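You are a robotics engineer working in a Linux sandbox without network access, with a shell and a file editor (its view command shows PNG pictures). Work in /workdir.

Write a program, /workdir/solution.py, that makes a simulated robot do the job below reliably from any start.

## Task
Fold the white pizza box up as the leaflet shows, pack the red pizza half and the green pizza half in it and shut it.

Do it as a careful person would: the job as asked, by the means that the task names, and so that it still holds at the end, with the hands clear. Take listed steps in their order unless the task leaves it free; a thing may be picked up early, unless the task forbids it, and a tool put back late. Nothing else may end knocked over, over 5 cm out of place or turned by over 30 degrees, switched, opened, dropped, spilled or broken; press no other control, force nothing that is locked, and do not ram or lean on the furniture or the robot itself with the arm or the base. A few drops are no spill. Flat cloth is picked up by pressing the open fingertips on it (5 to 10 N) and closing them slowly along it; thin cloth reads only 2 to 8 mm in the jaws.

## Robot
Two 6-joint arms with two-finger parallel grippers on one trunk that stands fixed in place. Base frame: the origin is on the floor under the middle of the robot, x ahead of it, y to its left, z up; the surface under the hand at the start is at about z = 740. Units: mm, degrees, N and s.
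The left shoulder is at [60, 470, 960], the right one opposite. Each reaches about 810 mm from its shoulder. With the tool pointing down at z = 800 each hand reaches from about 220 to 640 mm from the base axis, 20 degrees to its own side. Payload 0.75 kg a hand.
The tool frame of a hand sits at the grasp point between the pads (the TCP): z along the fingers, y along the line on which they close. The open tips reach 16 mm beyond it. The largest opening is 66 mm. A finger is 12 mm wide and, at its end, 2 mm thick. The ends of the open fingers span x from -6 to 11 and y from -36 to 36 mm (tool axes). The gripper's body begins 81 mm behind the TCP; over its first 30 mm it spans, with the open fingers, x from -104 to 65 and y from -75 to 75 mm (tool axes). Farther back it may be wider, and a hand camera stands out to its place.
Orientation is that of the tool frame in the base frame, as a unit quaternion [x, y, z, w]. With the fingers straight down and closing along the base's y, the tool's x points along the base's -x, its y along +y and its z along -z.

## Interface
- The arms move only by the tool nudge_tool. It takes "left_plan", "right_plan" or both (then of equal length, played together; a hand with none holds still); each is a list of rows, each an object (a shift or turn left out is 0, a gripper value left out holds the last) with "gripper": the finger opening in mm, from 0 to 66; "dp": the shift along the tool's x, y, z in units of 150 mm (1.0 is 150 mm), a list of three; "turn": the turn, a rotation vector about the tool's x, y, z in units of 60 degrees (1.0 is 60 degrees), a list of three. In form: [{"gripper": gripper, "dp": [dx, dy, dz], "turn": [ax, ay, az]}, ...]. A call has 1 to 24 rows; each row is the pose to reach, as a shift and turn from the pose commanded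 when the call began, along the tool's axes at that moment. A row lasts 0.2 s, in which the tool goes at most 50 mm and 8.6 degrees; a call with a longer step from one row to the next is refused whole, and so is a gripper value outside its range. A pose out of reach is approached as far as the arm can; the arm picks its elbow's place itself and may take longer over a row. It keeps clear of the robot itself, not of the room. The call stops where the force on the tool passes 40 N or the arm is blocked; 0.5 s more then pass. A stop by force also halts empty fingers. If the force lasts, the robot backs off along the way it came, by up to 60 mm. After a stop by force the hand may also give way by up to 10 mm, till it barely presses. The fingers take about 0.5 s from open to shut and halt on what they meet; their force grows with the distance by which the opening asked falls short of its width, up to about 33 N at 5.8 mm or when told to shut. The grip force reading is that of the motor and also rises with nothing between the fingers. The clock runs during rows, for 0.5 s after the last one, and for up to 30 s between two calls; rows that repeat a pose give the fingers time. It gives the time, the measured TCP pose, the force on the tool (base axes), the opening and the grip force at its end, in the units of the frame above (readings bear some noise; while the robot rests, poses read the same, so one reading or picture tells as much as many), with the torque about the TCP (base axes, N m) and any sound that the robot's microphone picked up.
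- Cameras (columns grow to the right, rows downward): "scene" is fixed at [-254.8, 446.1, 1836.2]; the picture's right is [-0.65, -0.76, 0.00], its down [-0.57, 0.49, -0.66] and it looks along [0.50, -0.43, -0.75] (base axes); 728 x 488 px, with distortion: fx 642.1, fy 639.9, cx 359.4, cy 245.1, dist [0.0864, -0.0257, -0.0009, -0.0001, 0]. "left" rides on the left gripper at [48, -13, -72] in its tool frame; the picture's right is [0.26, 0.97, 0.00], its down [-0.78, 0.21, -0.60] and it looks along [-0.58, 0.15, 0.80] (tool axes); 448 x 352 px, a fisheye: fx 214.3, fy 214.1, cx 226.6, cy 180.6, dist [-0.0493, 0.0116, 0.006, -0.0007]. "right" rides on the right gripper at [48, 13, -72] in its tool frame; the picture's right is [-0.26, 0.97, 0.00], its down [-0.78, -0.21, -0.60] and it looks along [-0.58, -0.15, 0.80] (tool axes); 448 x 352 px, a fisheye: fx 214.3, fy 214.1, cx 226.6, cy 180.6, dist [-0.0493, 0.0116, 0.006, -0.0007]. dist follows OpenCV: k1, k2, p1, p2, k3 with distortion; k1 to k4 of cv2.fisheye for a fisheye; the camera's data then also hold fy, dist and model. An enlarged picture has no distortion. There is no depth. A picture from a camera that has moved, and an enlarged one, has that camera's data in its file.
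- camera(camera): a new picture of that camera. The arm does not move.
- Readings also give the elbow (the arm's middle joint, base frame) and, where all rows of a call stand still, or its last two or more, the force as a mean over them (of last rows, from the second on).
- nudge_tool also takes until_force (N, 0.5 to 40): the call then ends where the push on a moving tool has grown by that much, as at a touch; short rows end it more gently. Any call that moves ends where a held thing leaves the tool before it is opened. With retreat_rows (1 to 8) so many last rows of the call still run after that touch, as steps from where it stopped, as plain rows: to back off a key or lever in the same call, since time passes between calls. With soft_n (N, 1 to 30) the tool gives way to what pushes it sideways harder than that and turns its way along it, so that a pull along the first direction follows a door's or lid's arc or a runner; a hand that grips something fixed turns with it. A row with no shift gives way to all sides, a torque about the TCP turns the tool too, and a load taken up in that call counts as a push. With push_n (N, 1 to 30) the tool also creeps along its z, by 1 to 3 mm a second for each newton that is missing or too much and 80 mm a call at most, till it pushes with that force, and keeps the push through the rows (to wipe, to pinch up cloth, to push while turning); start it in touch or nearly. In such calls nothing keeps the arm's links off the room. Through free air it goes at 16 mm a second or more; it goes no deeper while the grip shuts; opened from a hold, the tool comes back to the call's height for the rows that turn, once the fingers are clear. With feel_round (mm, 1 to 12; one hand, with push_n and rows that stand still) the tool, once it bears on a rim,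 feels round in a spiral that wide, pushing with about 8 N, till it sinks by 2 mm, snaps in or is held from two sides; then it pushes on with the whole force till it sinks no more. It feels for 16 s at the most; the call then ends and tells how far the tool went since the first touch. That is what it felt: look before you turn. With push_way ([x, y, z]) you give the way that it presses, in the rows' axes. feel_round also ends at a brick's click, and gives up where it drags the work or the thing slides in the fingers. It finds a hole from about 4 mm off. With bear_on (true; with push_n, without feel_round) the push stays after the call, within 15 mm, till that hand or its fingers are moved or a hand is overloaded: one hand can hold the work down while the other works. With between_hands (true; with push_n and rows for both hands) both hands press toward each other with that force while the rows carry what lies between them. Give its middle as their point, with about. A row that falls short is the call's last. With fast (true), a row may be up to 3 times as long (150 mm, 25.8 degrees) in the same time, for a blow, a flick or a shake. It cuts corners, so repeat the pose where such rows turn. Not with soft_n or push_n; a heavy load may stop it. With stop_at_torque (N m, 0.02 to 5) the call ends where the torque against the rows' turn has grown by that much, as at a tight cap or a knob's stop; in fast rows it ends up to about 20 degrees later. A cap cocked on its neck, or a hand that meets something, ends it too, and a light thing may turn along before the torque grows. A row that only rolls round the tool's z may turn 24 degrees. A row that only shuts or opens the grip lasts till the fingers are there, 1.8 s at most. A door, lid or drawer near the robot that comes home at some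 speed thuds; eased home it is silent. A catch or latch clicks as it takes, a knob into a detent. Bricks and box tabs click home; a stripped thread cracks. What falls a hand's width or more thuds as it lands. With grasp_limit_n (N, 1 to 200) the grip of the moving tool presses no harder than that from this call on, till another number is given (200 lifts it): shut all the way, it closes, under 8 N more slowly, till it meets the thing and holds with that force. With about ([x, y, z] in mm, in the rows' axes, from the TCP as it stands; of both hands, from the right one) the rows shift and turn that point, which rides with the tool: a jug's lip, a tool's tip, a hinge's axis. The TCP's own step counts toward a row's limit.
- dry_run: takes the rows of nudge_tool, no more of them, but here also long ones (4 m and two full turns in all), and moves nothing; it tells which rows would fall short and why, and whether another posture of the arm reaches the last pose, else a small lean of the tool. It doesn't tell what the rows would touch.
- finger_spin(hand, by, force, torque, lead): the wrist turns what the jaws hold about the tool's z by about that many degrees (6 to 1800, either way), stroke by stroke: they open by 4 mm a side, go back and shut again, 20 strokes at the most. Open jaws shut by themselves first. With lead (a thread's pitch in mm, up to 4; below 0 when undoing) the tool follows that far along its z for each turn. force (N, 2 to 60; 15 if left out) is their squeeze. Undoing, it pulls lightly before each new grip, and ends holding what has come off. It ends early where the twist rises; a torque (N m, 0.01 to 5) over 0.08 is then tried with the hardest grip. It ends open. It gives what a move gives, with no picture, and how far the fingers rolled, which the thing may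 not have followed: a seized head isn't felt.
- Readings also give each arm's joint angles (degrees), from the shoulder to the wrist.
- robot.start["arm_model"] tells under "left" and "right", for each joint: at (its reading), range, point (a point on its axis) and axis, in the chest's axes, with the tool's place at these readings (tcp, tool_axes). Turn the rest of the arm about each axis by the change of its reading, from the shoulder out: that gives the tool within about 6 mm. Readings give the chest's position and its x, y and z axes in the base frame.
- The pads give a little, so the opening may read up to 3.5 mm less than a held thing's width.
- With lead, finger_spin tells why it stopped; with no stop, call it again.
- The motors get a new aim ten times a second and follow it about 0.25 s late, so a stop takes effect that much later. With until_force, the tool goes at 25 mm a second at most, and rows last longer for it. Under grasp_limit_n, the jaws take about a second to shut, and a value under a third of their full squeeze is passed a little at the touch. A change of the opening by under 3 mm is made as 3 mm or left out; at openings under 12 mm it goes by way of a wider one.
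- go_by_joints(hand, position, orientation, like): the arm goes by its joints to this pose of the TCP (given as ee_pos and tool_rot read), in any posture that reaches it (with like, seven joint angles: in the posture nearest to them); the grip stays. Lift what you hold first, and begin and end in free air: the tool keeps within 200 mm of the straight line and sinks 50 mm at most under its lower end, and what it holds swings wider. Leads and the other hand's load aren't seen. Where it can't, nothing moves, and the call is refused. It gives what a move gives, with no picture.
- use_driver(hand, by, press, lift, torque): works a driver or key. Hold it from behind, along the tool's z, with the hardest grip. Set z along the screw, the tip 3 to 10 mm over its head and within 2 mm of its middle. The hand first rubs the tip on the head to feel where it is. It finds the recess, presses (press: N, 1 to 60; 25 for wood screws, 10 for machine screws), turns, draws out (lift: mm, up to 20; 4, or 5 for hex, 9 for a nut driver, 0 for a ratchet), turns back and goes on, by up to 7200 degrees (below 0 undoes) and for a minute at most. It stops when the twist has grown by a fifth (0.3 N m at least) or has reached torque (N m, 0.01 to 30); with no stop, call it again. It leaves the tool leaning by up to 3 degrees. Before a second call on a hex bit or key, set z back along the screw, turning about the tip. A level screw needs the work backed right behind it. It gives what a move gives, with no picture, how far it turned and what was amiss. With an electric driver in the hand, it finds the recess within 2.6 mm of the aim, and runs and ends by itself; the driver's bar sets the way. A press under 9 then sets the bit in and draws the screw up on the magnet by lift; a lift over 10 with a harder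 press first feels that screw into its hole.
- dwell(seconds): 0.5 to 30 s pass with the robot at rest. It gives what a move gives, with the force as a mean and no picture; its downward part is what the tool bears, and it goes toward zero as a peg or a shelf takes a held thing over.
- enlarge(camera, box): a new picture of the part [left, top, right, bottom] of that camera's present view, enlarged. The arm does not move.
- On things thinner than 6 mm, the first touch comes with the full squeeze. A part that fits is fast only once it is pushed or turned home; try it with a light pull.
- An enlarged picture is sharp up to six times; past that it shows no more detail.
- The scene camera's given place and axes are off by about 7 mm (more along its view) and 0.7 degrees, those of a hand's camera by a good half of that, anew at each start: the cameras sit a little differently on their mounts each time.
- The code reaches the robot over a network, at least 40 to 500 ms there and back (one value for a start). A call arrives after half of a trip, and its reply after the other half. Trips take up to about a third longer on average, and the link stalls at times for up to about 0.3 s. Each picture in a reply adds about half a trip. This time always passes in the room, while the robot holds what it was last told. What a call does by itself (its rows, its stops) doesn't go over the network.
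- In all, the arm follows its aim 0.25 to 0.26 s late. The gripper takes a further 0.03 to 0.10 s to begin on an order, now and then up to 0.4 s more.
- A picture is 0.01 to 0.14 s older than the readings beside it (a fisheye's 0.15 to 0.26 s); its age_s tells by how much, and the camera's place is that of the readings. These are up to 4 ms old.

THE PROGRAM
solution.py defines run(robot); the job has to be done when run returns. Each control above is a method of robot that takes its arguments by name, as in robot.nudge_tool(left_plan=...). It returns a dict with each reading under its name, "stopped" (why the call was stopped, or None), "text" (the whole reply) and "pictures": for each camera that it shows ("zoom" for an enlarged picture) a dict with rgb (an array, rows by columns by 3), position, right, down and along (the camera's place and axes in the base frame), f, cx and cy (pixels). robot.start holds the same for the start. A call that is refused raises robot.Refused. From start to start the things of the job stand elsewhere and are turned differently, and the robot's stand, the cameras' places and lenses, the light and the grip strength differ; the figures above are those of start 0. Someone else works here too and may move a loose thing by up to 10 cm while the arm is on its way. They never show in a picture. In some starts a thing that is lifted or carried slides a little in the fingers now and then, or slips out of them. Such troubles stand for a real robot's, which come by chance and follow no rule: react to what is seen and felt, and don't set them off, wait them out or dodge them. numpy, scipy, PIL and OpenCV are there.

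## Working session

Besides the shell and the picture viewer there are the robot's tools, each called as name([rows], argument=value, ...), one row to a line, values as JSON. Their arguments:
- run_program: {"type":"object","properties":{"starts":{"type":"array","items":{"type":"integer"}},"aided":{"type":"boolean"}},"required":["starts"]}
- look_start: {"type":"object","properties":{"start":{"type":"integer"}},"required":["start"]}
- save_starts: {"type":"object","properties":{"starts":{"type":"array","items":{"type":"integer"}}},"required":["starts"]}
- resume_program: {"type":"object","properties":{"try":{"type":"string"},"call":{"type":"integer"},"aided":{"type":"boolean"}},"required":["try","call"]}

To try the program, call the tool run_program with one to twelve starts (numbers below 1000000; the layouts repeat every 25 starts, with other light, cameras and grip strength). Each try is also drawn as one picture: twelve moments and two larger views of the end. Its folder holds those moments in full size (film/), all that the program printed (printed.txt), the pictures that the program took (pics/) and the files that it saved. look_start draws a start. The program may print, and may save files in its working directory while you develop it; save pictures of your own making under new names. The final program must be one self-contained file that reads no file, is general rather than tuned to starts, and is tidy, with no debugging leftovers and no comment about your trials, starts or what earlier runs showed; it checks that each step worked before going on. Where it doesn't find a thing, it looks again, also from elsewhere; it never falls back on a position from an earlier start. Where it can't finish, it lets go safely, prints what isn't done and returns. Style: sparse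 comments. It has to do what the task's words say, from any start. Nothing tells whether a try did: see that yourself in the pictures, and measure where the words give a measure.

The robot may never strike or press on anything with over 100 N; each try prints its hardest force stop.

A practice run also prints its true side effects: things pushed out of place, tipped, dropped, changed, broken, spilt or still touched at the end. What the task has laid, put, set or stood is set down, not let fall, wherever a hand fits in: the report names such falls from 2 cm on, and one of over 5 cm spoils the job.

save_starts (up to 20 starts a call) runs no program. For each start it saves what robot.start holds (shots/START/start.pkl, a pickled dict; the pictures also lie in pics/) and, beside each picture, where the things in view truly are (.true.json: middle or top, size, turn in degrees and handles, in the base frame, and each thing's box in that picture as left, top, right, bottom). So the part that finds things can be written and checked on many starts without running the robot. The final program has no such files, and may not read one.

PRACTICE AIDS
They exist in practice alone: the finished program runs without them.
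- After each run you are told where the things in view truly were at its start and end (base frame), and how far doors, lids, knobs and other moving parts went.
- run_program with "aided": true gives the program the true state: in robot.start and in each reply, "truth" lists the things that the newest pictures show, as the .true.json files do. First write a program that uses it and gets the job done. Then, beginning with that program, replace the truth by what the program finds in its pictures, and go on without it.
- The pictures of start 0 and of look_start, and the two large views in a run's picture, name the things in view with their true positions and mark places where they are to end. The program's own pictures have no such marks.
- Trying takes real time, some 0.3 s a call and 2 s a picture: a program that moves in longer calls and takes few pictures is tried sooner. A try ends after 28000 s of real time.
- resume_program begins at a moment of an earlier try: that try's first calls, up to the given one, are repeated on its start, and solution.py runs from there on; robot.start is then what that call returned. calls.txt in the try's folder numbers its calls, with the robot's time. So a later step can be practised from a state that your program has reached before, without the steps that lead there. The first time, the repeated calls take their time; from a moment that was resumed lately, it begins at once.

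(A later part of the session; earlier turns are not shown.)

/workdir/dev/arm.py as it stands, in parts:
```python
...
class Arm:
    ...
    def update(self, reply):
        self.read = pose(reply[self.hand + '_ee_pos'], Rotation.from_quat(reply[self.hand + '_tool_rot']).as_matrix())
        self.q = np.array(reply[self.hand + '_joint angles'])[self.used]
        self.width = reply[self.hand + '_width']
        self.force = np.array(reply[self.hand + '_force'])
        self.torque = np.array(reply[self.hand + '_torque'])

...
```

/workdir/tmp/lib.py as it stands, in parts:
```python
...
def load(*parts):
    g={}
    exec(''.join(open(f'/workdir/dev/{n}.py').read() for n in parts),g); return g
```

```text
start 204: the program ran to its end; ended at 1123 s after 572 calls; force stops 0; side effects: none; picture: runs/068_start204/film.png
truly, at the start (base frame, mm): white pizza box middle [381.0, -68.0, 741.0], turned 173.0 degrees; red pizza half middle [605.0, 40.0, 756.0], turned 95.0 degrees; white pizza box inside top [381.0, -70.0, 743.0], turned 173.0 degrees; green pizza half middle [613.0, -50.0, 756.0], turned -85.0 degrees; white pizza box inner wall middle [399.0, 74.0, 741.0], turned to 0.0 degrees (shut 90.0, open 0.0); white pizza box right front ear middle [295.0, 38.0, 741.0], turned to -0.0 degrees (shut 90.0, open 0.0); white pizza box wall top middle [396.0, 48.0, 741.0], turned to -0.0 degrees (shut 90.0, open 0.0); white pizza box front wall middle [393.0, 23.0, 741.0], turned to -0.0 degrees (shut 90.0, open 0.0); white pizza box right back ear middle [271.0, -146.0, 741.0], turned to 0.0 degrees (shut 90.0, open 0.0); white pizza box back wall middle [370.0, -159.0, 741.0], turned to -0.0 degrees (shut 90.0, open 0.0); white pizza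 box right lid wing middle [270.0, -237.0, 741.0], turned to 0.0 degrees (shut 90.0, open 0.0); white pizza box lid middle [359.0, -245.0, 741.0], turned to -0.0 degrees (shut 90.0, open 0.0); white pizza box right side middle [283.0, -56.0, 741.0], turned to -0.0 degrees (shut 90.0, open 0.0); white pizza box left back ear middle [468.0, -171.0, 741.0], turned to 0.0 degrees (shut 90.0, open 0.0); white pizza box left lid wing middle [446.0, -259.0, 741.0], turned to 0.0 degrees (shut 90.0, open 0.0); white pizza box lid flap middle [348.0, -326.0, 741.0], turned to 0.0 degrees (shut 90.0, open 0.0)
truly, at the end (base frame, mm): white pizza box middle [369.0, 25.0, 741.0], turned -180.0 degrees; red pizza half middle [605.0, 40.0, 756.0], turned 95.0 degrees; white pizza box inside top [369.0, 23.0, 743.0], turned -180.0 degrees; green pizza half middle [613.0, -50.0, 756.0], turned -85.0 degrees; white pizza box inner wall middle [369.0, 112.0, 790.0], turned to 77.7 degrees (shut 90.0, open 0.0); white pizza box right front ear middle [322.0, 91.0, 763.0], turned to 89.5 degrees (shut 90.0, open 0.0); white pizza box front wall middle [369.0, 111.0, 756.0], turned to 41.0 degrees (shut 90.0, open 0.0); white pizza box left front ear middle [417.0, 91.0, 764.0], turned to 87.8 degrees (shut 90.0, open 0.0); white pizza box right side middle [293.0, 25.0, 764.0], turned to 92.0 degrees (shut 90.0, open 0.0); white pizza box lid middle [369.0, -154.0, 747.0], turned to -1.4 degrees (shut 90.0, open 0.0); white pizza box right lid wing middle [280.0, -156.0, 748.0], turned to 1.3 degrees (shut 90.0, open 0.0); white pizza box right back ear middle [319.0, -40.0, 763.0], turned to 92.4 degrees (shut 90.0, open 0.0); white pizza box lid flap middle [369.0, -235.0, 751.0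], turned to 1.2 degrees (shut 90.0, open 0.0); white pizza box left side middle [445.0, 25.0, 764.0], turned to 90.3 degrees (shut 90.0, open 0.0); white pizza box left back ear middle [420.0, -41.0, 764.0], turned to 90.9 degrees (shut 90.0, open 0.0); white pizza box back wall middle [369.0, -67.0, 743.0], turned to 3.8 degrees (shut 90.0, open 0.0)
truly, parts that move: white pizza box inner wall turns from 90 (shut) to 0 (open) degrees: 0 at the start, 0 to 133.2 on the way, 77.7 at the end; white pizza box right front ear turns from 90 (shut) to 0 (open) degrees: -0 at the start, -68.9 to 158.5 on the way, 89.5 at the end; white pizza box wall top turns from 90 (shut) to 0 (open) degrees: -0 at the start, -0 to 65.3 on the way, 25 at the end; white pizza box front wall turns from 90 (shut) to 0 (open) degrees: -0 at the start, -0 to 90.3 on the way, 41 at the end; white pizza box right back ear turns from 90 (shut) to 0 (open) degrees: 0 at the start, -68.9 to 160.1 on the way, 92.4 at the end; white pizza box back wall turns from 90 (shut) to 0 (open) degrees: -0 at the start, -0.1 to 18 on the way, 3.8 at the end; white pizza box right lid wing turns from 90 (shut) to 0 (open) degrees: 0 at the start, 0 to 1.4 on the way, 1.3 at the end; white pizza box lid turns from 90 (shut) to 0 (open) degrees: -0 at the start, -1.7 to 5.1 on the way, -1.4 at the end
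first [-3. -5. -1.] gauge [-7.  1. -0.] box 373 -67 -7 near 367 board 532 (537)
5 place  [  3. -11.  -0.] ; 8 sideL =94 fearL=-41 bearL=-40 ; 10 place  ; 13 sideR =95 fearR=-39 bearR=-40 ; 16 bearR sideR=85 =95 ; 19 fearR =93 ; 22 bearL sideL=84 =94 [-5. -1. -5.] ; 24 place  ; 27 fearL =91 ;    stop 280 fold_front:1478 row 4 (left hand): the held thing left the tool; the co
30 front =51 top=49 inner=56 c0  !top:36>49 inner:67>56;    heard: thud withdraw:1011<pictures:1023<look:1051
33 front =48 [-37.  34.  -2.] c0  !top:28>49 inner:76>59; 35 place   !top:28>48 inner:76>60;    heard: thud withdraw:1011<pictures:1023<look:1051
38 front =48 [-35.  24.  -2.] c0  !top:26>49 inner:77>60; 40 place   !top:26>48 inner:77>60; 43 front =38 inner=53 [-43.  45.  -4.] c0  !top:26>54 inner:77>53; 45 place   !top:26>53 inner:77>55;    heard: thud withdraw:1011<pictures:1023<look:1051
48 front =46 [-35.  29.  -2.] c0  !top:25>52 inner:78>57; 50 place   !top:25>50 inner:78>58; 53 front =42 [-42.  46.  -4.] c0  !top:25>54 inner:78>63; 55 place   !top:25>56 inner:78>67; 56 front  c0  !top:25>56 inner:78>67; Giving up: the step "front" keeps failing.
Not done: folding the box, clicking the tabs home, packing the red half, packing the green half, shutting the box.

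start 207: the program ran to its end; ended at 979 s after 526 calls; force stops 0; side effects: none; picture: runs/068_start207/film.png
truly, at the start (base frame, mm): white pizza box middle [391.0, 15.0, 741.0], turned 175.0 degrees; red pizza half middle [580.0, -145.0, 756.0], turned -87.0 degrees; white pizza box inside top [391.0, 14.0, 743.0], turned 175.0 degrees; green pizza half middle [576.0, -55.0, 756.0], turned 93.0 degrees; white pizza box right front ear middle [300.0, 117.0, 741.0], turned to -0.0 degrees (shut 90.0, open 0.0); white pizza box wall top middle [400.0, 133.0, 741.0], turned to -0.0 degrees (shut 90.0, open 0.0); white pizza box inner wall middle [402.0, 158.0, 741.0], turned to -0.0 degrees (shut 90.0, open 0.0); white pizza box front wall middle [398.0, 107.0, 741.0], turned to -0.0 degrees (shut 90.0, open 0.0); white pizza box right side middle [292.0, 23.0, 741.0], turned to -0.0 degrees (shut 90.0, open 0.0); white pizza box right lid wing middle [288.0, -158.0, 741.0], turned to 0.0 degrees (shut 90.0, open 0.0); white pizza box left front ear middle [497.0, 101.0, 741.0], turned to -0.0 degrees (shut 90.0, open 0.0); white pizza box lid middle [376.0, -162.0, 741.0], turned to -0.0 degrees (shut 90.0, open 0.0); white pizza box right back ear middle [285.0, -67.0, 741.0], turned to 0.0 degrees (shut 90.0, open 0.0); white pizza box lid flap middle [370.0, -244.0, 741.0], turned to 0.0 degrees (shut 90.0, open 0.0); white pizza box back wall middle [383.0, -76.0, 741.0], turned to -0.0 degrees (shut 90.0, open 0.0); white pizza box left side middle [490.0, 7.0, 741.0], turned to -0.0 degrees (shut 90.0, open 0.0)
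truly, at the end (base frame, mm): white pizza box middle [325.0, 8.0, 741.0], turned 179.0 degrees; white pizza box inside top [325.0, 6.0, 743.0], turned 179.0 degrees; white pizza box wall top middle [326.0, 74.0, 787.0], turned to 87.5 degrees (shut 90.0, open 0.0); white pizza box right front ear middle [278.0, 75.0, 764.0], turned to 89.6 degrees (shut 90.0, open 0.0); white pizza box front wall middle [326.0, 77.0, 764.0], turned to 89.4 degrees (shut 90.0, open 0.0); white pizza box inner wall middle [326.0, 70.0, 765.0], turned to 91.6 degrees (shut 90.0, open 0.0); white pizza box lid middle [325.0, 1.0, 783.0], turned to 95.5 degrees (shut 90.0, open 0.0); white pizza box lid flap middle [326.0, 66.0, 762.0], turned to 84.1 degrees (shut 90.0, open 0.0); white pizza box right lid wing middle [253.0, 4.0, 766.0], turned to 92.0 degrees (shut 90.0, open 0.0); white pizza box right side middle [248.0, 10.0, 764.0], turned to 89.7 degrees (shut 90.0, open 0.0); white pizza box back wall middle [323.0, -62.0, 764.0], turned to 87.5 degrees (shut 90.0, open 0.0); white pizza box left side middle [401.0, 7.0, 764.0], turned to 89.7 degrees (shut 90.0, open 0.0); toy serving board middle [579.0, -100.0, 744.0], turned 93.0 degrees; parasol canopy middle [398.0, -535.0, 760.0], turned -90.0 degrees
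truly, parts that move: white pizza box right front ear turns from 90 (shut) to 0 (open) degrees: -0 at the start, -65.6 to 159.7 on the way, 89.6 at the end; white pizza box wall top turns from 90 (shut) to 0 (open) degrees: -0 at the start, -0 to 90.1 on the way, 87.5 at the end; white pizza box inner wall turns from 90 (shut) to 0 (open) degrees: -0 at the start, -0.1 to 106.7 on the way, 91.6 at the end; white pizza box front wall turns from 90 (shut) to 0 (open) degrees: -0 at the start, -0 to 90.5 on the way, 89.4 at the end; white pizza box right side turns from 90 (shut) to 0 (open) degrees: -0 at the start, -0 to 156.7 on the way, 89.7 at the end; white pizza box right lid wing turns from 90 (shut) to 0 (open) degrees: 0 at the start, 0 to 157.3 on the way, 92 at the end; white pizza box left front ear turns from 90 (shut) to 0 (open) degrees: -0 at the start, -74.1 to 154.4 on the way, 89.6 at the end; white pizza box lid turns from 90 (shut) to 0 (open) degrees: -0 at the start, -0.1 to 95.5 on the way, 95.5 at the end
first [ 2. -4. -1.] gauge [2. 1. 1.] box 392 16 -4 near 374 board 516 (518)
5 place  ; 8 sideL =94 fearL=-41 bearL=-41 ; 11 sideR =93 fearR=-36 bearR=-37 ; 14 bearR sideR=87 =93 ; 17 fearR =93 ; 19 place  ; 22 bearL sideL=86 =89 ; 25 fearL =90 ; 28 front =94 top=91 inner=91 fearR=81 c0  !front:90>94 top:74>91 inner:105>91 fearR:90>81; 30 top =90 fearR=90 c2 ; 32 place  ; 35 wingL =98 [ 4. -2. -1.] ; 38 wingR =93 ; 41 flap =53 ; 44 back =40 ; 46 place  ; 49 red  [ 4.  1. -0.] ; 51 aside  [36.  1. -0.] ; 54 green  [35.  0. -0.] [-36.  -1. 180.] ; 57 lid back=87 =97 flap=84 wingL=90 ; The box is folded, packed and shut.

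start 208: the program ran to its end; ended at 936 s after 527 calls; force stops 0; side effects: none; picture: runs/068_start208/film.png
truly, at the start (base frame, mm): white pizza box middle [348.0, -19.0, 741.0], turned -161.0 degrees; red pizza half middle [603.0, -25.0, 756.0], turned 90.0 degrees; white pizza box inside top [348.0, -20.0, 743.0], turned -161.0 degrees; green pizza half middle [603.0, -115.0, 756.0], turned -90.0 degrees; white pizza box left front ear middle [410.0, 103.0, 741.0], turned to -0.0 degrees (shut 90.0, open 0.0); white pizza box inner wall middle [300.0, 116.0, 741.0], turned to 0.0 degrees (shut 90.0, open 0.0); white pizza box wall top middle [309.0, 92.0, 741.0], turned to -0.0 degrees (shut 90.0, open 0.0); white pizza box front wall middle [317.0, 68.0, 741.0], turned to -0.0 degrees (shut 90.0, open 0.0); white pizza box left side middle [441.0, 14.0, 741.0], turned to -0.0 degrees (shut 90.0, open 0.0); white pizza box right back ear middle [284.0, -137.0, 741.0], turned to 0.0 degrees (shut 90.0, open 0.0); white pizza box back wall middle [378.0, -105.0, 741.0], turned to -0.0 degrees (shut 90.0, open 0.0); white pizza box right front ear middle [223.0, 37.0, 741.0], turned to -0.0 degrees (shut 90.0, open 0.0); white pizza box right lid wing middle [324.0, -219.0, 741.0], turned to 0.0 degrees (shut 90.0, open 0.0); white pizza box lid middle [407.0, -187.0, 741.0], turned to -0.0 degrees (shut 90.0, open 0.0); white pizza box right side middle [254.0, -52.0, 741.0], turned to -0.0 degrees (shut 90.0, open 0.0); white pizza box left back ear middle [471.0, -72.0, 741.0], turned to 0.0 degrees (shut 90.0, open 0.0)
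truly, at the end (base frame, mm): white pizza box middle [326.0, 6.0, 741.0], turned 180.0 degrees; red pizza half middle [651.0, -48.0, 756.0], turned 49.0 degrees; white pizza box inside top [326.0, 4.0, 743.0], turned 180.0 degrees; green pizza half middle [605.0, -116.0, 756.0], turned -90.0 degrees; white pizza box lid flap middle [324.0, -188.0, 876.0], turned to 55.5 degrees (shut 90.0, open 0.0); white pizza box left lid wing middle [395.0, -136.0, 828.0], turned to 95.6 degrees (shut 90.0, open 0.0); white pizza box right lid wing middle [253.0, -135.0, 828.0], turned to 90.6 degrees (shut 90.0, open 0.0); white pizza box lid middle [325.0, -145.0, 814.0], turned to 3.9 degrees (shut 90.0, open 0.0); white pizza box wall top middle [326.0, 72.0, 787.0], turned to 87.4 degrees (shut 90.0, open 0.0); white pizza box front wall middle [327.0, 75.0, 764.0], turned to 89.4 degrees (shut 90.0, open 0.0); white pizza box inner wall middle [326.0, 68.0, 765.0], turned to 91.7 degrees (shut 90.0, open 0.0); white pizza box right front ear middle [279.0, 72.0, 764.0], turned to 89.6 degrees (shut 90.0, open 0.0); white pizza box back wall middle [325.0, -81.0, 756.0], turned to 39.3 degrees (shut 90.0, open 0.0); white pizza box left back ear middle [377.0, -61.0, 764.0], turned to 86.9 degrees (shut 90.0, open 0.0); white pizza box right back ear middle [274.0, -58.0, 764.0], turned to 92.8 degrees (shut 90.0, open 0.0); white pizza box left side middle [403.0, 5.0, 764.0], turned to 89.2 degrees (shut 90.0, open 0.0)
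truly, parts that move: white pizza box left front ear turns from 90 (shut) to 0 (open) degrees: -0 at the start, -73.9 to 154.4 on the way, 89.6 at the end; white pizza box inner wall turns from 90 (shut) to 0 (open) degrees: 0 at the start, -0.1 to 108.7 on the way, 91.7 at the end; white pizza box wall top turns from 90 (shut) to 0 (open) degrees: -0 at the start, -0 to 94.9 on the way, 87.4 at the end; white pizza box front wall turns from 90 (shut) to 0 (open) degrees: -0 at the start, -0 to 90.5 on the way, 89.4 at the end; white pizza box left side turns from 90 (shut) to 0 (open) degrees: -0 at the start, -0 to 159.3 on the way, 89.2 at the end; white pizza box right back ear turns from 90 (shut) to 0 (open) degrees: 0 at the start, -69.2 to 159.1 on the way, 92.8 at the end; white pizza box back wall turns from 90 (shut) to 0 (open) degrees: -0 at the start, -0.5 to 88.8 on the way, 39.3 at the end; white pizza box right front ear turns from 90 (shut) to 0 (open) degrees: -0 at the start, -69.3 to 160.4 on the way, 89.6 at the end
first [ 1. -3.  0.] gauge [5. 4. 1.] box 353 -16 20 near 376 board 548 (550)
5 place  ; 8 sideL =94 fearL=-40 bearL=-41 ; 11 sideR =94 fearR=-38 bearR=-40 ; 14 bearR =95 ; 17 fearR =93 ;    stop 188 fold_ear:1423 row 4 (right hand): the held thing left the tool; the c
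20 bearL =-5 [-20.   1. -17.] ; 22 place  ; 25 bearL =88 ; 28 fearL =91 ; 31 front =90 top=90 inner=90 [ 4. -0. -0.] c2  !top:80>90 inner:99>90; 33 top =90 c2 ; 35 place  ; 38 wingL =95 [ 5. -3. -2.] ; 40 place  ; 43 wingR =91 ; 46 flap =56 ; 49 back =42 ; 51 place  ; red: the fingers did not close on it
53 red  [324. -51.  50.] ; 54 red  [324. -51.  50.] ; Giving up: no hand reaches the red half.
Not done: packing the red half, packing the green half, shutting the box.

start 212: the program ran to its end; ended at 838 s after 514 calls; force stops 0; side effects: none; picture: runs/068_start212/film.png
truly, at the start (base frame, mm): white pizza box middle [371.0, -109.0, 741.0], turned 179.0 degrees; red pizza half middle [589.0, 130.0, 756.0], turned 96.0 degrees; white pizza box inside top [371.0, -110.0, 743.0], turned 179.0 degrees; green pizza half middle [597.0, 40.0, 756.0], turned -84.0 degrees; white pizza box back wall middle [369.0, -201.0, 741.0], turned to -0.0 degrees (shut 90.0, open 0.0); white pizza box right back ear middle [270.0, -198.0, 741.0], turned to 0.0 degrees (shut 90.0, open 0.0); white pizza box right side middle [272.0, -106.0, 741.0], turned to -0.0 degrees (shut 90.0, open 0.0); white pizza box inner wall middle [375.0, 34.0, 741.0], turned to 0.0 degrees (shut 90.0, open 0.0); white pizza box wall top middle [374.0, 9.0, 741.0], turned to -0.0 degrees (shut 90.0, open 0.0); white pizza box lid middle [367.0, -287.0, 741.0], turned to 0.0 degrees (shut 90.0, open 0.0); white pizza box right front ear middle [274.0, -12.0, 741.0], turned to -0.0 degrees (shut 90.0, open 0.0); white pizza box right lid wing middle [278.0, -288.0, 741.0], turned to 0.0 degrees (shut 90.0, open 0.0); white pizza box front wall middle [373.0, -17.0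, 741.0], turned to -0.0 degrees (shut 90.0, open 0.0); white pizza box left back ear middle [468.0, -202.0, 741.0], turned to 0.0 degrees (shut 90.0, open 0.0); white pizza box left side middle [470.0, -111.0, 741.0], turned to -0.0 degrees (shut 90.0, open 0.0); white pizza box left lid wing middle [456.0, -292.0, 741.0], turned to 0.0 degrees (shut 90.0, open 0.0)
truly, at the end (base frame, mm): white pizza box middle [364.0, 33.0, 741.0], turned 179.0 degrees; red pizza half middle [589.0, 130.0, 756.0], turned 96.0 degrees; white pizza box inside top [364.0, 31.0, 743.0], turned 179.0 degrees; green pizza half middle [597.0, 40.0, 756.0], turned -84.0 degrees; white pizza box inner wall middle [366.0, 115.0, 798.0], turned to 70.1 degrees (shut 90.0, open 0.0); white pizza box wall top middle [366.0, 131.0, 780.0], turned to 18.1 degrees (shut 90.0, open 0.0); white pizza box right front ear middle [318.0, 100.0, 763.0], turned to 89.4 degrees (shut 90.0, open 0.0); white pizza box front wall middle [366.0, 116.0, 759.0], turned to 52.1 degrees (shut 90.0, open 0.0); white pizza box left front ear middle [412.0, 98.0, 763.0], turned to 89.3 degrees (shut 90.0, open 0.0); white pizza box right side middle [288.0, 34.0, 764.0], turned to 92.0 degrees (shut 90.0, open 0.0); white pizza box lid middle [361.0, -145.0, 749.0], turned to -1.7 degrees (shut 90.0, open 0.0); white pizza box right lid wing middle [272.0, -146.0, 750.0], turned to 0.5 degrees (shut 90.0, open 0.0); white pizza box lid flap middle [360.0, -227.0, 754.0], turned to 1.2 degrees (shut 90.0, open 0.0); white pizza box right back ear middle [313.0, -32.0, 763.0], turned to 89.7 degrees (shut 90.0, open 0.0); white pizza box left side middle [440.0, 32.0, 764.0], turned to 91.9 degrees (shut 90.0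, open 0.0); white pizza box left back ear middle [413.0, -35.0, 763.0], turned to 88.2 degrees (shut 90.0, open 0.0)
truly, parts that move: white pizza box back wall turns from 90 (shut) to 0 (open) degrees: -0 at the start, -0.2 to 23.5 on the way, 5.1 at the end; white pizza box right back ear turns from 90 (shut) to 0 (open) degrees: 0 at the start, -68.8 to 155.3 on the way, 89.7 at the end; white pizza box right side turns from 90 (shut) to 0 (open) degrees: -0 at the start, -0 to 157.7 on the way, 92 at the end; white pizza box inner wall turns from 90 (shut) to 0 (open) degrees: 0 at the start, 0 to 127.1 on the way, 70.1 at the end; white pizza box wall top turns from 90 (shut) to 0 (open) degrees: -0 at the start, -0 to 59.7 on the way, 18.1 at the end; white pizza box lid turns from 90 (shut) to 0 (open) degrees: 0 at the start, -1.8 to 6.8 on the way, -1.7 at the end; white pizza box right front ear turns from 90 (shut) to 0 (open) degrees: -0 at the start, -68.9 to 158.3 on the way, 89.4 at the end; white pizza box right lid wing turns from 90 (shut) to 0 (open) degrees: 0 at the start, 0 to 0.5 on the way, 0.5 at the end
first [-1. -1. -1.] gauge [-5. -2. -1.] box 365 -111 -2 near 367 board 520 (525)
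5 place  [  3. -13.   0.] ; 7 place  ; 10 sideL =93 fearL=-40 bearL=-40 ; 13 sideR =94 fearR=-38 bearR=-38 ; 15 place  ; 18 bearR =93 ; 21 fearR =92 ; 24 bearL sideL=83 =90 ; 27 fearL =90 ;    stop 288 fold_front:1472 row 4 (left hand): the held thing left the tool; the co
   heard: thud withdraw:1011<pictures:1023<look:1051
30 front =49 top=47 inner=61 [-51.  69.   1.] c0  !top:29>47 inner:76>61; 32 place   !top:29>45 inner:76>60;    stop 348 fold_front:1478 row 3 (left hand): the held thing left the tool; the co
35 front =52 c0  !top:32>43 inner:76>64;    stop 381 fold_front:1472 row 8 (left hand): the held thing left the tool; the co
38 front =50 c0  !top:18>45; 41 front =49 c0  !top:18>45; 44 front =49 top=52 inner=59 c0  !front:52>49 top:18>52 inner:68>59; 47 front =48 c0  !front:52>48 top:18>50; 48 front  c0  !front:52>48 top:18>50; Giving up: the step "front" keeps failing.
Not done: folding the box, clicking the tabs home, packing the red half, packing the green half, shutting the box.
```

```bash
cd /workdir
for r in 219 204; do echo == $r; python3 tmp/log.py 068_start$r front -l | grep -v -E "pin:|hover" | head -30 | cut -c1-150 | sed 's/P [-0-9 ]*F/F/'; done
```

```text
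== 219
289 scoop:1166     | l tip 4 135 19 err -1 -0 0 F -1 1 -4 w66 || 1 1 
290 scoop:1167     | l tip 1 131 4 err -3 0 -3 F -2 15 -3 w66 || 1 -0 
291 scoop:1175     | l tip 5 121 32 err 0 -5 5 F -2 13 -3 w66 || 2 -2 inner=15 top=15 front=4
292 scoop:1175     | l tip 4 110 44 err -0 -13 11 F -2 10 1 w66 || 2 -2 top=40 front=-0
293 scoop:1182     | l tip 5 140 44 err 1 -1 -0 F 4 -7 -3 w66 || 2 -2 inner=1 top=16
294 roll_front:1446 | l tip 5 175 31 err 1 2 -1 F 1 -1 3 w0 || 2 -2 
295 roll_front:1447 | l tip 4 174 4 err 0 1 -0 F -4 1 4 w0 || 2 -2 
296 roll_front:1448 | l tip 1 71 75 err 1 0 1 F -5 7 2 w0 || 2 -2 inner=8 top=32 front=73
297 roll_front:1450 | l tip 0 74 74 err 0 -2 2 F 6 -6 -3 w11 || 2 -2 inner=6 top=27 front=78
298 roll_front:1450 | l tip -1 78 72 err -1 -2 2 F 5 -4 -3 w22 || 2 -2 
299 roll_front:1450 | l tip -1 82 70 err -1 -4 2 F 5 -5 -2 w32 || 2 -2 front=80
300 roll_front:1450 | l tip -1 88 68 err -1 -3 2 F 5 -6 -3 w44 || 2 -2 
301 roll_front:1450 | l tip -1 93 65 err -1 -3 1 F 5 -5 -2 w55 || 2 -2 top=26
302 roll_front:1450 | l tip -1 97 64 err -1 -3 3 F 5 -4 -3 w66 || 2 -2 
303 roll_front:1451 | l tip 2 65 21 err 2 1 0 F -4 3 8 w66 || 3 -2 front=91 top=65 inner=60 fearL=94
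304 roll_front:1454 | l tip 1 61 27 err 1 -0 1 F -5 5 4 w56 || 3 -2 front=87 inner=56 fearR=90 fearL=90
305 roll_front:1454 | l tip 1 55 26 err 1 -0 2 F -5 6 3 w47 || 3 -2 top=68 inner=58
306 roll_front:1454 | l tip 1 51 19 err 1 -2 2 F -3 5 5 w41 || 3 -2 inner=64 top=70
307 fold_front:1472 | l tip 0 53 10 err 0 -3 2 F -4 4 3 w36 || 3 -1 inner=74
308 fold_front:1478 stopped in row 5 (left hand): the held thing left the tool; 
309 fold_front:1478 | l tip -0 56 9 err -0 -1 -0 F 0 -1 -5 w27 || 3 -1 inner=87 top=68
310 fold_front:1478 | l tip 0 64 7 err 0 5 -2 F 3 -4 -0 w9 || 3 -1 front=90 inner=109 top=71 sideR=88 sideL=88
311 fold_front:1483 | l tip 2 65 8 err 2 -1 -1 F 4 -4 27 w9 || 3 -1 
312 fold_front:1484 | l tip 0 64 7 err 0 -2 -2 F 0 -2 -3 w9 || 3 -1 
313 fold_front:1486 | l tip -0 65 8 err -0 -1 -1 F 6 -9 -5 w26 || 3 -1 inner=103 top=64
314 fold_front:1487 | l tip -1 67 66 err -1 1 -3 F -1 0 -4 w26 || 2 -1 inner=63 top=41 front=52 fearR=89
315 release:1148   | l tip -2 67 66 err -2 1 -3 F -1 -0 -4 w26 || 2 -1 
318 withdraw:1011  | l tip -41 80 214 err -1 -0 -1 F 3 -6 -0 w66 || 2 -1 
321 withdraw:1016  | l tip -40 79 215 err -0 -1 -0 F 8 -6 -0 w66 || 2 -1 
332 catch_front:1465
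== 204
260 scoop:1166     | l tip 4 137 19 err -0 1 -0 F -4 5 1 w66 || 1 -1 
261 scoop:1167     | l tip -1 130 2 err -6 -0 -5 F -0 9 -4 w66 || 1 -1 
262 scoop:1175     | l tip 1 122 30 err -3 -4 3 F -4 13 -3 w66 || 2 -2 inner=14 top=15 front=4
263 scoop:1175     | l tip 2 109 42 err -2 -14 9 F 0 6 -3 w66 || 2 -3 top=35 front=6
264 scoop:1182     | l tip 5 141 41 err 1 -0 -1 F 5 -7 -4 w66 || 2 -3 inner=0 top=14 front=0
265 roll_front:1446 | l tip 5 175 31 err 2 2 -1 F 0 -1 3 w0 || 2 -3 
266 roll_front:1447 | l tip 3 175 3 err -1 2 -1 F -3 3 4 w0 || 2 -3 
267 roll_front:1447 | l tip 4 173 3 err 0 0 -1 F -2 3 4 w0 || 2 -3 
268 roll_front:1448 | l tip -1 73 74 err -1 2 -0 F -6 8 2 w0 || 2 -3 inner=6 top=28 front=75
269 roll_front:1450 | l tip -1 74 72 err -1 -1 -0 F 5 -5 -2 w11 || 2 -3 top=25 front=80
270 roll_front:1450 | l tip -1 79 71 err -1 -2 1 F 6 -6 -3 w22 || 2 -3 
271 roll_front:1450 | l tip -1 84 69 err -1 -2 1 F 6 -6 -2 w33 || 2 -3 inner=5
272 roll_front:1450 | l tip -0 89 67 err -0 -2 1 F 7 -6 -2 w44 || 2 -3 
273 roll_front:1450 | l tip -1 94 65 err -1 -2 1 F 4 -3 -2 w54 || 2 -3 top=23
274 roll_front:1450 | l tip -1 99 63 err -1 -2 1 F 6 -5 -3 w65 || 2 -3 front=81
275 roll_front:1451 | l tip 2 65 21 err 2 1 0 F -2 1 7 w66 || 2 -3 front=89 top=59 inner=67 fearL=92
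276 roll_front:1454 | l tip -0 61 27 err -0 0 0 F -4 5 3 w56 || 2 -3 front=86 inner=65 fearR=90 fearL=89 bearL=94
277 roll_front:1454 | l tip 0 56 26 err 0 1 1 F -4 7 4 w47 || 2 -3 inner=69
278 roll_front:1454 | l tip -0 52 19 err -0 -1 2 F -4 7 5 w41 || 2 -3 inner=75 top=61
279 fold_front:1472 | l tip -2 53 10 err -2 -2 1 F -4 5 2 w37 || 2 -3 inner=82
280 fold_front:1478 stopped in row 4 (left hand): the held thing left the tool; 
281 fold_front:1478 | l tip -2 56 8 err -2 -1 -1 F 3 -7 -3 w27 || 2 -3 inner=95 front=88 top=59
282 fold_front:1478 | l tip -1 63 7 err -1 5 -2 F 4 -4 -0 w9 || 2 -3 front=90 inner=116 top=64 bearL=96 sideL=88
283 fold_front:1483 | l tip -1 63 6 err -1 -3 -3 F 5 -9 26 w9 || 2 -3 
284 fold_front:1484 | l tip -1 63 6 err -1 -3 -3 F 1 -4 -4 w9 || 2 -3 
285 fold_front:1486 | l tip -2 65 7 err -2 -1 -2 F 3 -5 -4 w26 || 2 -3 inner=111 top=59
286 fold_front:1487 | l tip -1 69 65 err -1 3 -4 F -1 0 -5 w26 || 2 -3 inner=67 top=36 front=52
287 release:1148   | l tip -2 68 66 err -2 2 -3 F -1 1 -5 w26 || 2 -3 bearL=93
290 withdraw:1011  | l tip -39 81 213 err 0 1 -2 F 5 -6 -1 w66 || 2 -3 
293 withdraw:1016  | l tip -39 79 213 err -0 -1 -2 F 8 -9 0 w66 || 2 -3 Exception ignored on flushing sys.stdout:
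BrokenPipeError: [Errno 32] Broken pipe
```

```bash
cd /workdir && python3 tmp/log.py 067_start219 front -l 300-345 | grep -v -E "pin:|hover|withdr" | cut -c1-150 | sed 's/P [-0-9 ]*F/F/'; cat > tmp/t_roll.py <<'EOF'
import sys,pickle,glob,numpy as np
for f in sorted(sum([glob.glob(f'/workdir/runs/{r}*/log.pkl') for r in sys.argv[1:]],[])):
    L=pickle.load(open(f,'rb')); A={}; seq=[]; out=[]
    for e in L:
        if 'truth' in e: A.update(e['truth'][1])
        if e['now']=='front' and e['name']=='nudge_tool' and 'arms' in e and 'left' in e['arms']: seq.append((e['where'].split(':')[0],e['rows'],dict(A),e['arms']['left']['width'],e['arms']['left']['tip'][2]-740))
    s=f.split('/')[-2]
    for i,(w,rows,a,width,z) in enumerate(seq):
        fti=lambda a:'%.0f/%.0f/%.0f'%(a['front'],a['top'],a['inner'])
        if w=='scoop' and seq[i+1][0]=='roll_front': s+=' | scoop '+fti(seq[i-1][2])+' set '+fti(a)
        if w=='roll_front' and width>60 and z<35: s+=' up '+fti(seq[i-1][2])+' rolled '+fti(a)
        if w=='fold_front' and (i+1==len(seq) or seq[i+1][0]!='fold_front'): s+=' held '+fti(seq[i-2][2])+' end '+fti(a)
    print(s[:330])
EOF
python3 tmp/t_roll.py 063 064 066 067 068
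```

```text
300 fold_front:1472 | l tip -1 66 8 err -1 0 -1 F 5 -8 -3 w0 || 3 -0 
301 fold_front:1474 | l tip -1 67 7 err -1 1 -2 F 4 -6 -4 w26 || 3 -0 
302 fold_front:1475 | l tip -1 67 66 err -1 1 -3 F 1 0 -5 w26 || 3 -0 
303 release:1139   || 3 -0 
321 scoop:1157     | l tip 4 134 20 err -0 -1 1 F 5 -5 -4 w66 || 2 1 
322 scoop:1158     | l tip -0 130 4 err -5 0 -3 F -3 14 -4 w66 || 2 1 
323 scoop:1166     | l tip 2 115 36 err -2 -11 8 F -2 10 -2 w66 || 3 -1 inner=15 top=31 bearL=91
324 scoop:1173     | l tip 4 141 37 err -1 -1 0 F 5 -6 -4 w66 || 3 -1 inner=1 top=14
325 roll_front:1434 | l tip 5 174 32 err 1 1 -0 F 3 -1 2 w0 || 3 -1 
326 roll_front:1435 | l tip 4 173 4 err 0 0 1 F -4 1 5 w0 || 3 -1 
327 roll_front:1436 | l tip -1 71 75 err -1 1 0 F -5 7 2 w0 || 3 -1 inner=7 top=29 front=75
328 roll_front:1438 | l tip -1 73 74 err -1 -2 1 F 5 -6 -2 w11 || 3 -1 top=26 front=79
329 roll_front:1438 | l tip -1 77 72 err -1 -4 2 F 4 -6 -2 w22 || 3 -1 
330 roll_front:1438 | l tip -1 82 70 err -1 -4 2 F 5 -5 -2 w32 || 3 -1 inner=5
331 roll_front:1438 | l tip -1 88 67 err -1 -3 1 F 5 -5 -2 w43 || 3 -1 
332 roll_front:1438 | l tip -1 92 66 err -1 -4 2 F 5 -5 -3 w55 || 3 -1 top=25 front=82
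333 roll_front:1438 | l tip -1 98 63 err -1 -3 2 F 6 -6 -1 w66 || 3 -1 
334 roll_front:1439 | l tip 2 66 21 err 2 2 0 F -4 3 7 w66 || 3 -1 front=91 top=72 inner=52 fearL=94
335 roll_front:1442 | l tip 1 61 27 err 1 0 1 F -4 6 4 w56 || 3 -1 top=74 front=88 inner=47 fearR=90 fearL=90
336 roll_front:1442 | l tip 1 56 27 err 1 0 2 F -4 7 5 w47 || 3 -1 top=76 inner=49
337 roll_front:1442 | l tip 0 51 19 err 0 -2 2 F -4 6 4 w42 || 3 -1 inner=56
338 fold_front:1460 | l tip -0 53 11 err -0 -2 2 F -4 5 3 w36 || 3 -1 inner=66 top=78
339 fold_front:1466 stopped in row 4 (left hand): the held thing left the tool; 
340 fold_front:1466 | l tip -1 56 8 err -1 -1 -1 F 5 -9 -4 w26 || 3 0 inner=80 bearL=88 sideR=88
341 fold_front:1466 | l tip -0 64 8 err -0 5 -1 F 2 -3 -1 w9 || 3 -1 front=90 inner=108 top=72
342 fold_front:1471 | l tip 1 65 6 err 1 -1 -3 F 2 -4 24 w9 || 3 -1 inner=106 top=75
343 fold_front:1472 | l tip -1 64 5 err -1 -2 -4 F 0 -3 -6 w9 || 3 0 
344 fold_front:1474 | l tip -1 68 6 err -1 2 -3 F 5 -7 -4 w26 || 3 0 
345 fold_front:1475 | l tip -1 68 65 err -1 2 -4 F 0 0 -4 w26 || 3 0 
064_start103 held 90/71/109 end 90/80/99
066_start206 | scoop 1/21/16 set -0/12/3 up 84/21/6 rolled 90/92/30 held 90/77/104 end 90/78/101
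066_start219
067_start203 | scoop 3/17/15 set -0/2/-0 up -0/1/-1 rolled -0/1/-1 held -0/1/-1 end -0/1/-1 | scoop 2/40/20 set 0/16/6 up 80/26/11 rolled 91/98/21 held 90/78/102 end 90/79/100 held 90/82/98 end 89/82/97
067_start210 | scoop 4/15/14 set 0/-0/0 up 0/-0/0 rolled -0/-0/0 held -0/0/0 end -0/0/0 | scoop 1/22/15 set -0/8/2 up 80/28/7 rolled 90/90/33 held 89/73/98 end 52/57/52 held 90/75/105 end 90/78/101
067_start213 | scoop -0/30/20 set 0/10/6 up 85/17/10 rolled 90/90/31 held 90/76/104 end 90/77/102
067_start219 | scoop 3/16/15 set -0/3/-0 up 0/4/1 rolled -0/4/1 held -0/4/1 end -0/4/1 | scoop 1/31/15 set -0/14/1 up 81/24/5 rolled 91/72/52 held 90/76/105 end 90/75/104
068_start200 | scoop 0/43/15 set 0/18/-0 up 81/28/5 rolled 91/56/68 held 90/61/118 end 52/32/69 held 90/60/120 end 52/32/71 held 84/13/122 end 52/24/61 held 87/14/127 end 50/23/101 held 91/60/120 end 52/32/76 held 87/13/127 end 48/22/103
068_start201 | scoop -0/37/22 set -0/14/5 up 80/24/11 rolled 90/76/47 held 90/75/106 end 90/74/105
068_start202 | scoop -0/33/17 set 0/13/3 up 84/21/7 rolled 91/98/24 held 90/74/106 end 90/78/101
068_start204 | scoop 6/35/14 set 0/14/0 up 81/23/4 rolled 89/59/67 held 90/65/114 end 52/36/67 held 89/16/131 end 71/25/98 held 89/16/133 end 78/19/109 held 88/13/131 end 55/17/106 held 89/17/132 end 77/17/109 held 87/13/127 end 45/23/101
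068_start207 | scoop 0/46/15 set 0/21/2 up 79/32/7 rolled 90/75/52 held 90/74/106 end 90/74/105
068_start208 | scoop 4/42/14 set -0/18/0 up 80/27/5 rolled 90/91/30 held 90/80/100 end 89/80/99
068_start212 | scoop -0/28/26 set 0/9/9 up 83/16/15 rolled 91/53/74 held 90/28/127 end 90/34/125 held 90/60/120 end 52/32/76 held 79/6/120 end 52/18/69 held 85/10/125 end 52/18/67 held 85/9/125 end 52/18/68 held 81/8/121 end 52/18/70
068_start219 | scoop -0/40/15 set 1/16/1 up 80/25/6 rolled 91/65/60 held 90/72/108 end 52/41/63 held 86/24/119 end 50/30/94 held 19/41/68 end 18/37/64 held 18/41/68 end 18/37/63 held 18/41/68 end 18/38/64 held 19/41/68 end 18/37/63
```

```bash
cd /workdir && python3 tmp/log.py 068_start212 front -l 268-296 | grep -v -E "pin:|hover|withdr" | cut -c1-150 | sed 's/P [-0-9 ]*F/F/'; echo; python3 tmp/log.py 068_start200 front -l | grep -E "fold_front|roll_front:145[14]" | head -12 | cut -c1-150 | sed 's/P [-0-9 ]*F/F/'; echo;  for r in 201 207 202; do python3 tmp/log.py 068_start$r top -l | grep press | tail -2 | cut -c1-150; done
```

```text
268 scoop:1167     | l tip 3 130 4 err -2 -0 -3 F 0 11 -0 w66 || 1 -0 
269 scoop:1175     | l tip 4 124 29 err -0 -2 2 F -4 15 -2 w66 || 2 -1 inner=13 top=13 front=3
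270 scoop:1175     | l tip 4 112 43 err -1 -11 9 F -2 12 2 w66 || 2 -1 inner=26 top=28 front=-0
271 scoop:1182     | l tip 4 139 42 err -0 -2 -2 F 4 -7 -4 w66 || 2 -1 inner=9 top=9
272 roll_front:1446 | l tip 4 174 31 err 1 1 -0 F 1 -2 3 w0 || 2 -1 
273 roll_front:1447 | l tip 4 174 3 err 0 2 -0 F -5 1 6 w0 || 2 -1 
274 roll_front:1447 | l tip 5 174 3 err 1 2 -1 F -5 2 3 w0 || 2 -1 
275 roll_front:1447 | l tip 4 173 3 err 1 1 -0 F 2 -0 1 w0 || 2 -1 
276 roll_front:1447 | l tip 3 173 3 err -0 0 -0 F -1 1 1 w0 || 2 -1 
277 roll_front:1448 | l tip 0 70 73 err 0 -1 -1 F -5 8 3 w0 || 2 -1 inner=17 top=19 front=78
278 roll_front:1450 | l tip 0 72 73 err 0 -4 1 F 7 -6 -2 w11 || 2 -1 top=17 front=82
279 roll_front:1450 | l tip -0 77 71 err -0 -4 1 F 6 -6 -3 w22 || 2 -1 inner=15
280 roll_front:1450 | l tip -2 82 68 err -2 -3 0 F 6 -6 -3 w33 || 2 -1 
281 roll_front:1450 | l tip -2 86 67 err -2 -5 1 F 6 -5 -2 w44 || 2 -1 
282 roll_front:1450 | l tip -1 92 65 err -1 -4 1 F 5 -6 -2 w55 || 2 -1 
283 roll_front:1450 | l tip -1 96 63 err -1 -5 2 F 5 -6 -2 w66 || 2 -1 
284 roll_front:1451 | l tip 2 66 19 err 2 2 -1 F -5 5 7 w66 || 2 -1 front=91 top=53 inner=74 fearL=94
285 roll_front:1454 | l tip 0 60 26 err 0 -1 -0 F -5 7 4 w56 || 2 -1 inner=71 front=86 fearR=91 fearL=89
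286 roll_front:1454 | l tip -0 56 25 err -0 -0 0 F -4 7 5 w47 || 2 -1 inner=75
287 roll_front:1454 | l tip -2 51 17 err -2 -2 -0 F -4 4 2 w42 || 2 -0 inner=79
288 fold_front:1472 stopped in row 4 (left hand): the held thing left the tool; 
289 fold_front:1472 | l tip -1 54 7 err -1 -2 -1 F 5 -8 -4 w37 || 2 -0 inner=91 front=87 top=48
290 fold_front:1478 | l tip -5 59 4 err -5 2 -5 F 3 -7 -3 w28 || -2 3 front=89 inner=114 top=33
291 fold_front:1478 | l tip -5 60 3 err -5 3 -6 F 1 -3 -5 w24 || -2 3 inner=124 top=31 sideL=86
292 fold_front:1478 | l tip -5 60 3 err -5 0 -6 F 6 -10 -6 w24 || -2 3 
293 fold_front:1478 | l tip -5 60 3 err -5 0 -6 F 6 -9 -9 w24 || -1 3 
294 fold_front:1478 | l tip -4 60 4 err -4 -0 -5 F 4 -9 -13 w23 || -1 3 inner=126
295 fold_front:1478 | l tip -4 60 4 err -4 0 -5 F 7 -13 -11 w23 || -1 3 
296 fold_front:1478 | l tip -4 61 5 err -4 1 -4 F 4 -6 -14 w23 || -1 3 top=29

244 roll_front:1451 | l tip 3 65 21 err 3 2 1 F -5 5 8 w66 || 1 -2 top=56 front=91 inner=68 fearL=94 fearR=96
245 roll_front:1454 | l tip 3 61 29 err 3 -0 2 F -5 6 4 w56 || 1 -2 inner=63 front=87 fearL=90 fearR=91
246 roll_front:1454 | l tip 2 55 27 err 2 -1 3 F -5 7 5 w47 || 1 -2 inner=66 front=89 fearL=92
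247 roll_front:1454 | l tip 1 50 19 err 1 -3 2 F -5 6 4 w41 || 1 -2 inner=76 front=86 fearL=89
248 fold_front:1472 | l tip -0 52 11 err -0 -3 3 F -6 6 4 w37 || 1 -2 inner=87 top=52 sideL=86
249 fold_front:1478 stopped in row 5 (left hand): the held thing left the tool; 
250 fold_front:1478 | l tip 0 57 9 err 0 -0 0 F 2 -2 5 w27 || 1 -2 inner=104 front=89 top=50 fearR=90
251 fold_front:1478 | l tip 1 64 8 err 1 6 -1 F -1 0 -2 w8 || 1 -2 front=91 inner=121 top=58 sideL=88
252 fold_front:1483 | l tip 1 65 8 err 1 -1 -1 F 4 -7 32 w9 || 1 -2 inner=119 top=61 bearL=91
253 fold_front:1484 | l tip 0 64 8 err 0 -2 -1 F 3 -6 -7 w9 || 1 -2 
254 fold_front:1486 | l tip 0 65 9 err 0 -1 -0 F 6 -9 -4 w26 || 1 -2 inner=113 top=54
255 fold_front:1487 | l tip -0 68 65 err -0 2 -4 F -1 1 -5 w26 || 1 -2 inner=69 top=32 front=52

273 press_front:1496 | l tip 1 61 47 err 1 -1 -1 P 0 0 -24 F 1 -2 27 w0 || 2 -1 top=90 inner=90 heard: click, click
274 press_front:1497 | l tip 0 62 48 err -0 0 -0 P 0 0 0 F -2 1 -3 w0 || 1 0 
266 press_front:1496 | l tip 1 62 48 err 0 -0 -0 P 0 0 -24 F -0 -1 28 w0 || 0 0 top=90 inner=89 heard: click, click
267 press_front:1497 | l tip 0 63 48 err -0 1 0 P 0 0 0 F -2 2 -3 w0 || 0 0 
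300 press_front:1496 | l tip 0 61 47 err -0 -1 -1 P 0 0 -24 F -2 2 29 w0 || 1 -1 top=91 inner=88 heard: click, click
301 press_front:1497 | l tip 0 61 48 err -0 -1 -0 P 0 0 0 F 3 -4 -2 w0 || 1 -1 
```

```bash
cd /workdir
python3 tmp/log.py 068_start202 lid | grep -v -E "hover|withdr" | head -24 | cut -c1-215; echo;  python3 tmp/log.py 068_start201 lid | grep -v -E "hover|withdr" | tail -13 | cut -c1-215
```

```text
576 shut:1544      | l tip 5 66 59 err 3 -2 -0 P 0 0 0 F 1 -1 4 w0 | r tip 3 -274 77 err 3 0 4 P 0 0 0 F 1 -1 4 w66 || 1 -0 
577 shut:1544      | l tip 4 68 59 err 2 0 -1 P 0 0 0 F 5 -6 -4 w0 | r tip 1 -274 73 err 1 0 -1 P 0 0 0 F 2 -0 4 w66 || 1 -0 
578 shut:1544      | l tip 3 68 59 err 1 0 -1 P 0 0 0 F 6 -6 -4 w0 | r tip -1 -273 73 err -1 1 -0 P 0 0 0 F 3 3 -3 w66 || 1 -0 
579 shut:1544      | r tip -0 -274 74 err -0 0 1 P 0 0 0 F 5 2 -4 w66 || 1 -0 
581 shut:1547      | l tip 0 70 46 err -2 3 -3 P 0 0 -14 F -1 4 16 w0 || 1 -0 
582 shut:1548     
583 shut:1548      | r tip -2 -49 62 err -2 -5 -4 P -0 2 -3 F -4 -7 3 w66 | l tip 0 70 46 err -2 2 -3 P 0 -1 -14 F 0 2 8 w0 || 1 -0 lid=56 bearL=90
584 shut:1550      | l tip -1 98 61 err -1 3 -1 P 0 0 0 F -1 1 -5 w0 || 1 1 
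585 shut:1555      | r tip -3 -45 57 err -3 -1 -2 P -0 1 -3 F -2 -3 5 w66 || 1 1 lid=61
586 shut:1556      | l tip -1 59 79 err -1 1 1 P 0 -5 0 F -4 9 2 w0 || 1 1 flap=95 lid=63
587 shut:1558      | l tip 2 59 61 err 2 1 5 P -0 -4 0 F -0 3 7 w0 | r tip -4 -47 48 err -4 -4 -6 P -0 3 -6 F -5 -9 6 w66 || 1 -3 flap=83 back=86 lid=78 bearR=89
588 shut:1558      | l tip 2 59 58 err 2 1 6 P -0 -4 0 F -2 11 11 w0 | r tip -3 -44 49 err -3 -2 -1 P -0 2 -7 F -7 -13 14 w66 || 1 -3 flap=91 lid=73 back=90
589 shut:1558      | l tip 2 59 58 err 2 1 8 P -0 -4 0 F -2 10 15 w0 | r tip -3 -44 49 err -3 -2 4 P -0 1 -7 F -11 -21 21 w66 || 1 -3 top=94 inner=86 bearR=91
590 shut:1558      | l tip 3 59 58 err 3 1 8 P -0 -4 0 F -2 11 10 w0 | r tip -2 -44 50 err -2 -2 8 P 0 1 -7 F -13 -24 26 w65 || 1 -3 flap=93 bearR=107 bearL=106
591 shut:1559      | l tip -2 95 75 err -2 2 -0 P 0 0 0 F 5 -5 -4 w0 || 3 5 flap=84 bearR=95 bearL=94
592 shut:1560      | r tip -1 -38 38 err -1 2 2 P 0 0 -6 F -3 -6 9 w66 || 3 5 back=88 lid=88 flap=30 bearR=92 bearL=89
593 shut:1562      | r tip -2 -62 93 err -2 -2 -2 P 0 0 0 F 6 6 -3 w66 || 3 6 lid=59 back=70 flap=45 bearR=89
602 shut:1544      | l tip 3 70 60 err 1 3 1 P 0 0 0 F 0 0 2 w0 | r tip -1 -274 75 err -1 0 2 P 0 0 0 F 1 0 4 w66 || 1 -0 
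603 shut:1544      | l tip 2 69 59 err -0 2 -1 P 0 0 0 F -3 4 5 w0 | r tip -1 -275 73 err -1 -0 -0 P 0 0 0 F 1 1 4 w66 || 1 -0 
604 shut:1544      | l tip 2 68 59 err -0 0 -1 P 0 0 0 F -5 5 2 w0 || 1 -0 
606 shut:1547      | l tip 0 68 48 err -2 0 -2 P 0 0 -14 F -0 0 15 w0 || 1 -0 
607 shut:1548     
608 shut:1548      | r tip -2 -46 62 err -2 -2 -3 P -0 2 -3 F -5 -8 4 w66 | l tip -1 72 40 err -4 4 -9 P 0 -1 -14 F 1 1 1 w0 || 5 45 lid=62 back=64 bearR=92 bearL=91
609 shut:1550      | l tip -1 95 61 err -1 -0 -1 P 0 0 0 F -0 1 -5 w0 || 5 45 flap=50

532 shut:1547      | l tip 2 67 48 err -0 -0 -2 P 0 0 -14 F 2 -1 17 w0 || 1 -2 
533 shut:1548     
534 shut:1548      | r tip 0 -46 63 err 0 -2 -3 P 0 2 -3 F -4 -7 2 w66 | l tip 2 68 48 err -1 1 -2 P -0 -1 -14 F 0 0 10 w0 || 1 -2 lid=56
535 shut:1550      | l tip -2 95 61 err -2 -0 -1 P 0 0 0 F 1 2 -5 w0 || 1 -1 
536 shut:1555      | r tip -0 -43 59 err -0 1 0 P -0 1 -3 F -2 -2 6 w66 || 1 -1 lid=61
537 shut:1556      | l tip -2 56 80 err -2 -2 2 P 0 -5 0 F -4 10 2 w0 || 1 -1 flap=96 lid=65 back=88
538 shut:1558      | l tip -1 56 57 err -1 -2 1 P -0 -4 0 F 0 1 4 w0 | r tip -2 -46 47 err -2 -3 -7 P 0 3 -6 F -3 -7 3 w66 || 1 -4 flap=93 back=86 lid=79 bearR=89
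539 shut:1558      | l tip 0 57 53 err 0 -1 1 P -0 -4 0 F 0 1 4 w0 | r tip -1 -46 44 err -1 -4 -5 P -0 2 -7 F -3 -9 6 w66 || 1 -4 flap=92 lid=81
540 shut:1558      | l tip -1 57 51 err -1 -1 1 P -0 -4 0 F -2 3 2 w0 | r tip -1 -45 40 err -1 -3 -6 P 0 1 -7 F -3 -7 5 w66 || 1 -4 lid=86
541 shut:1558      | l tip -1 58 51 err -1 -0 1 P -0 -4 0 F 1 2 1 w0 | r tip -1 -44 36 err -1 -3 -5 P 0 1 -7 F -3 -5 3 w66 || 1 -4 flap=89 lid=90
542 shut:1559      | l tip -0 92 75 err -0 -1 -0 P 0 0 0 F 4 -6 -3 w0 || 1 -4 
543 shut:1560      | r tip -1 -43 31 err -1 -2 -4 P 0 0 -6 F -3 -7 6 w66 || 1 -4 back=89 lid=94 bearL=92 bearR=92 flap=86
544 shut:1562      | r tip -0 -61 94 err -0 -1 -2 P 0 0 0 F 2 4 -4 w66 || 2 -2 flap=84 back=87 lid=96 bearL=90 bearR=90
```

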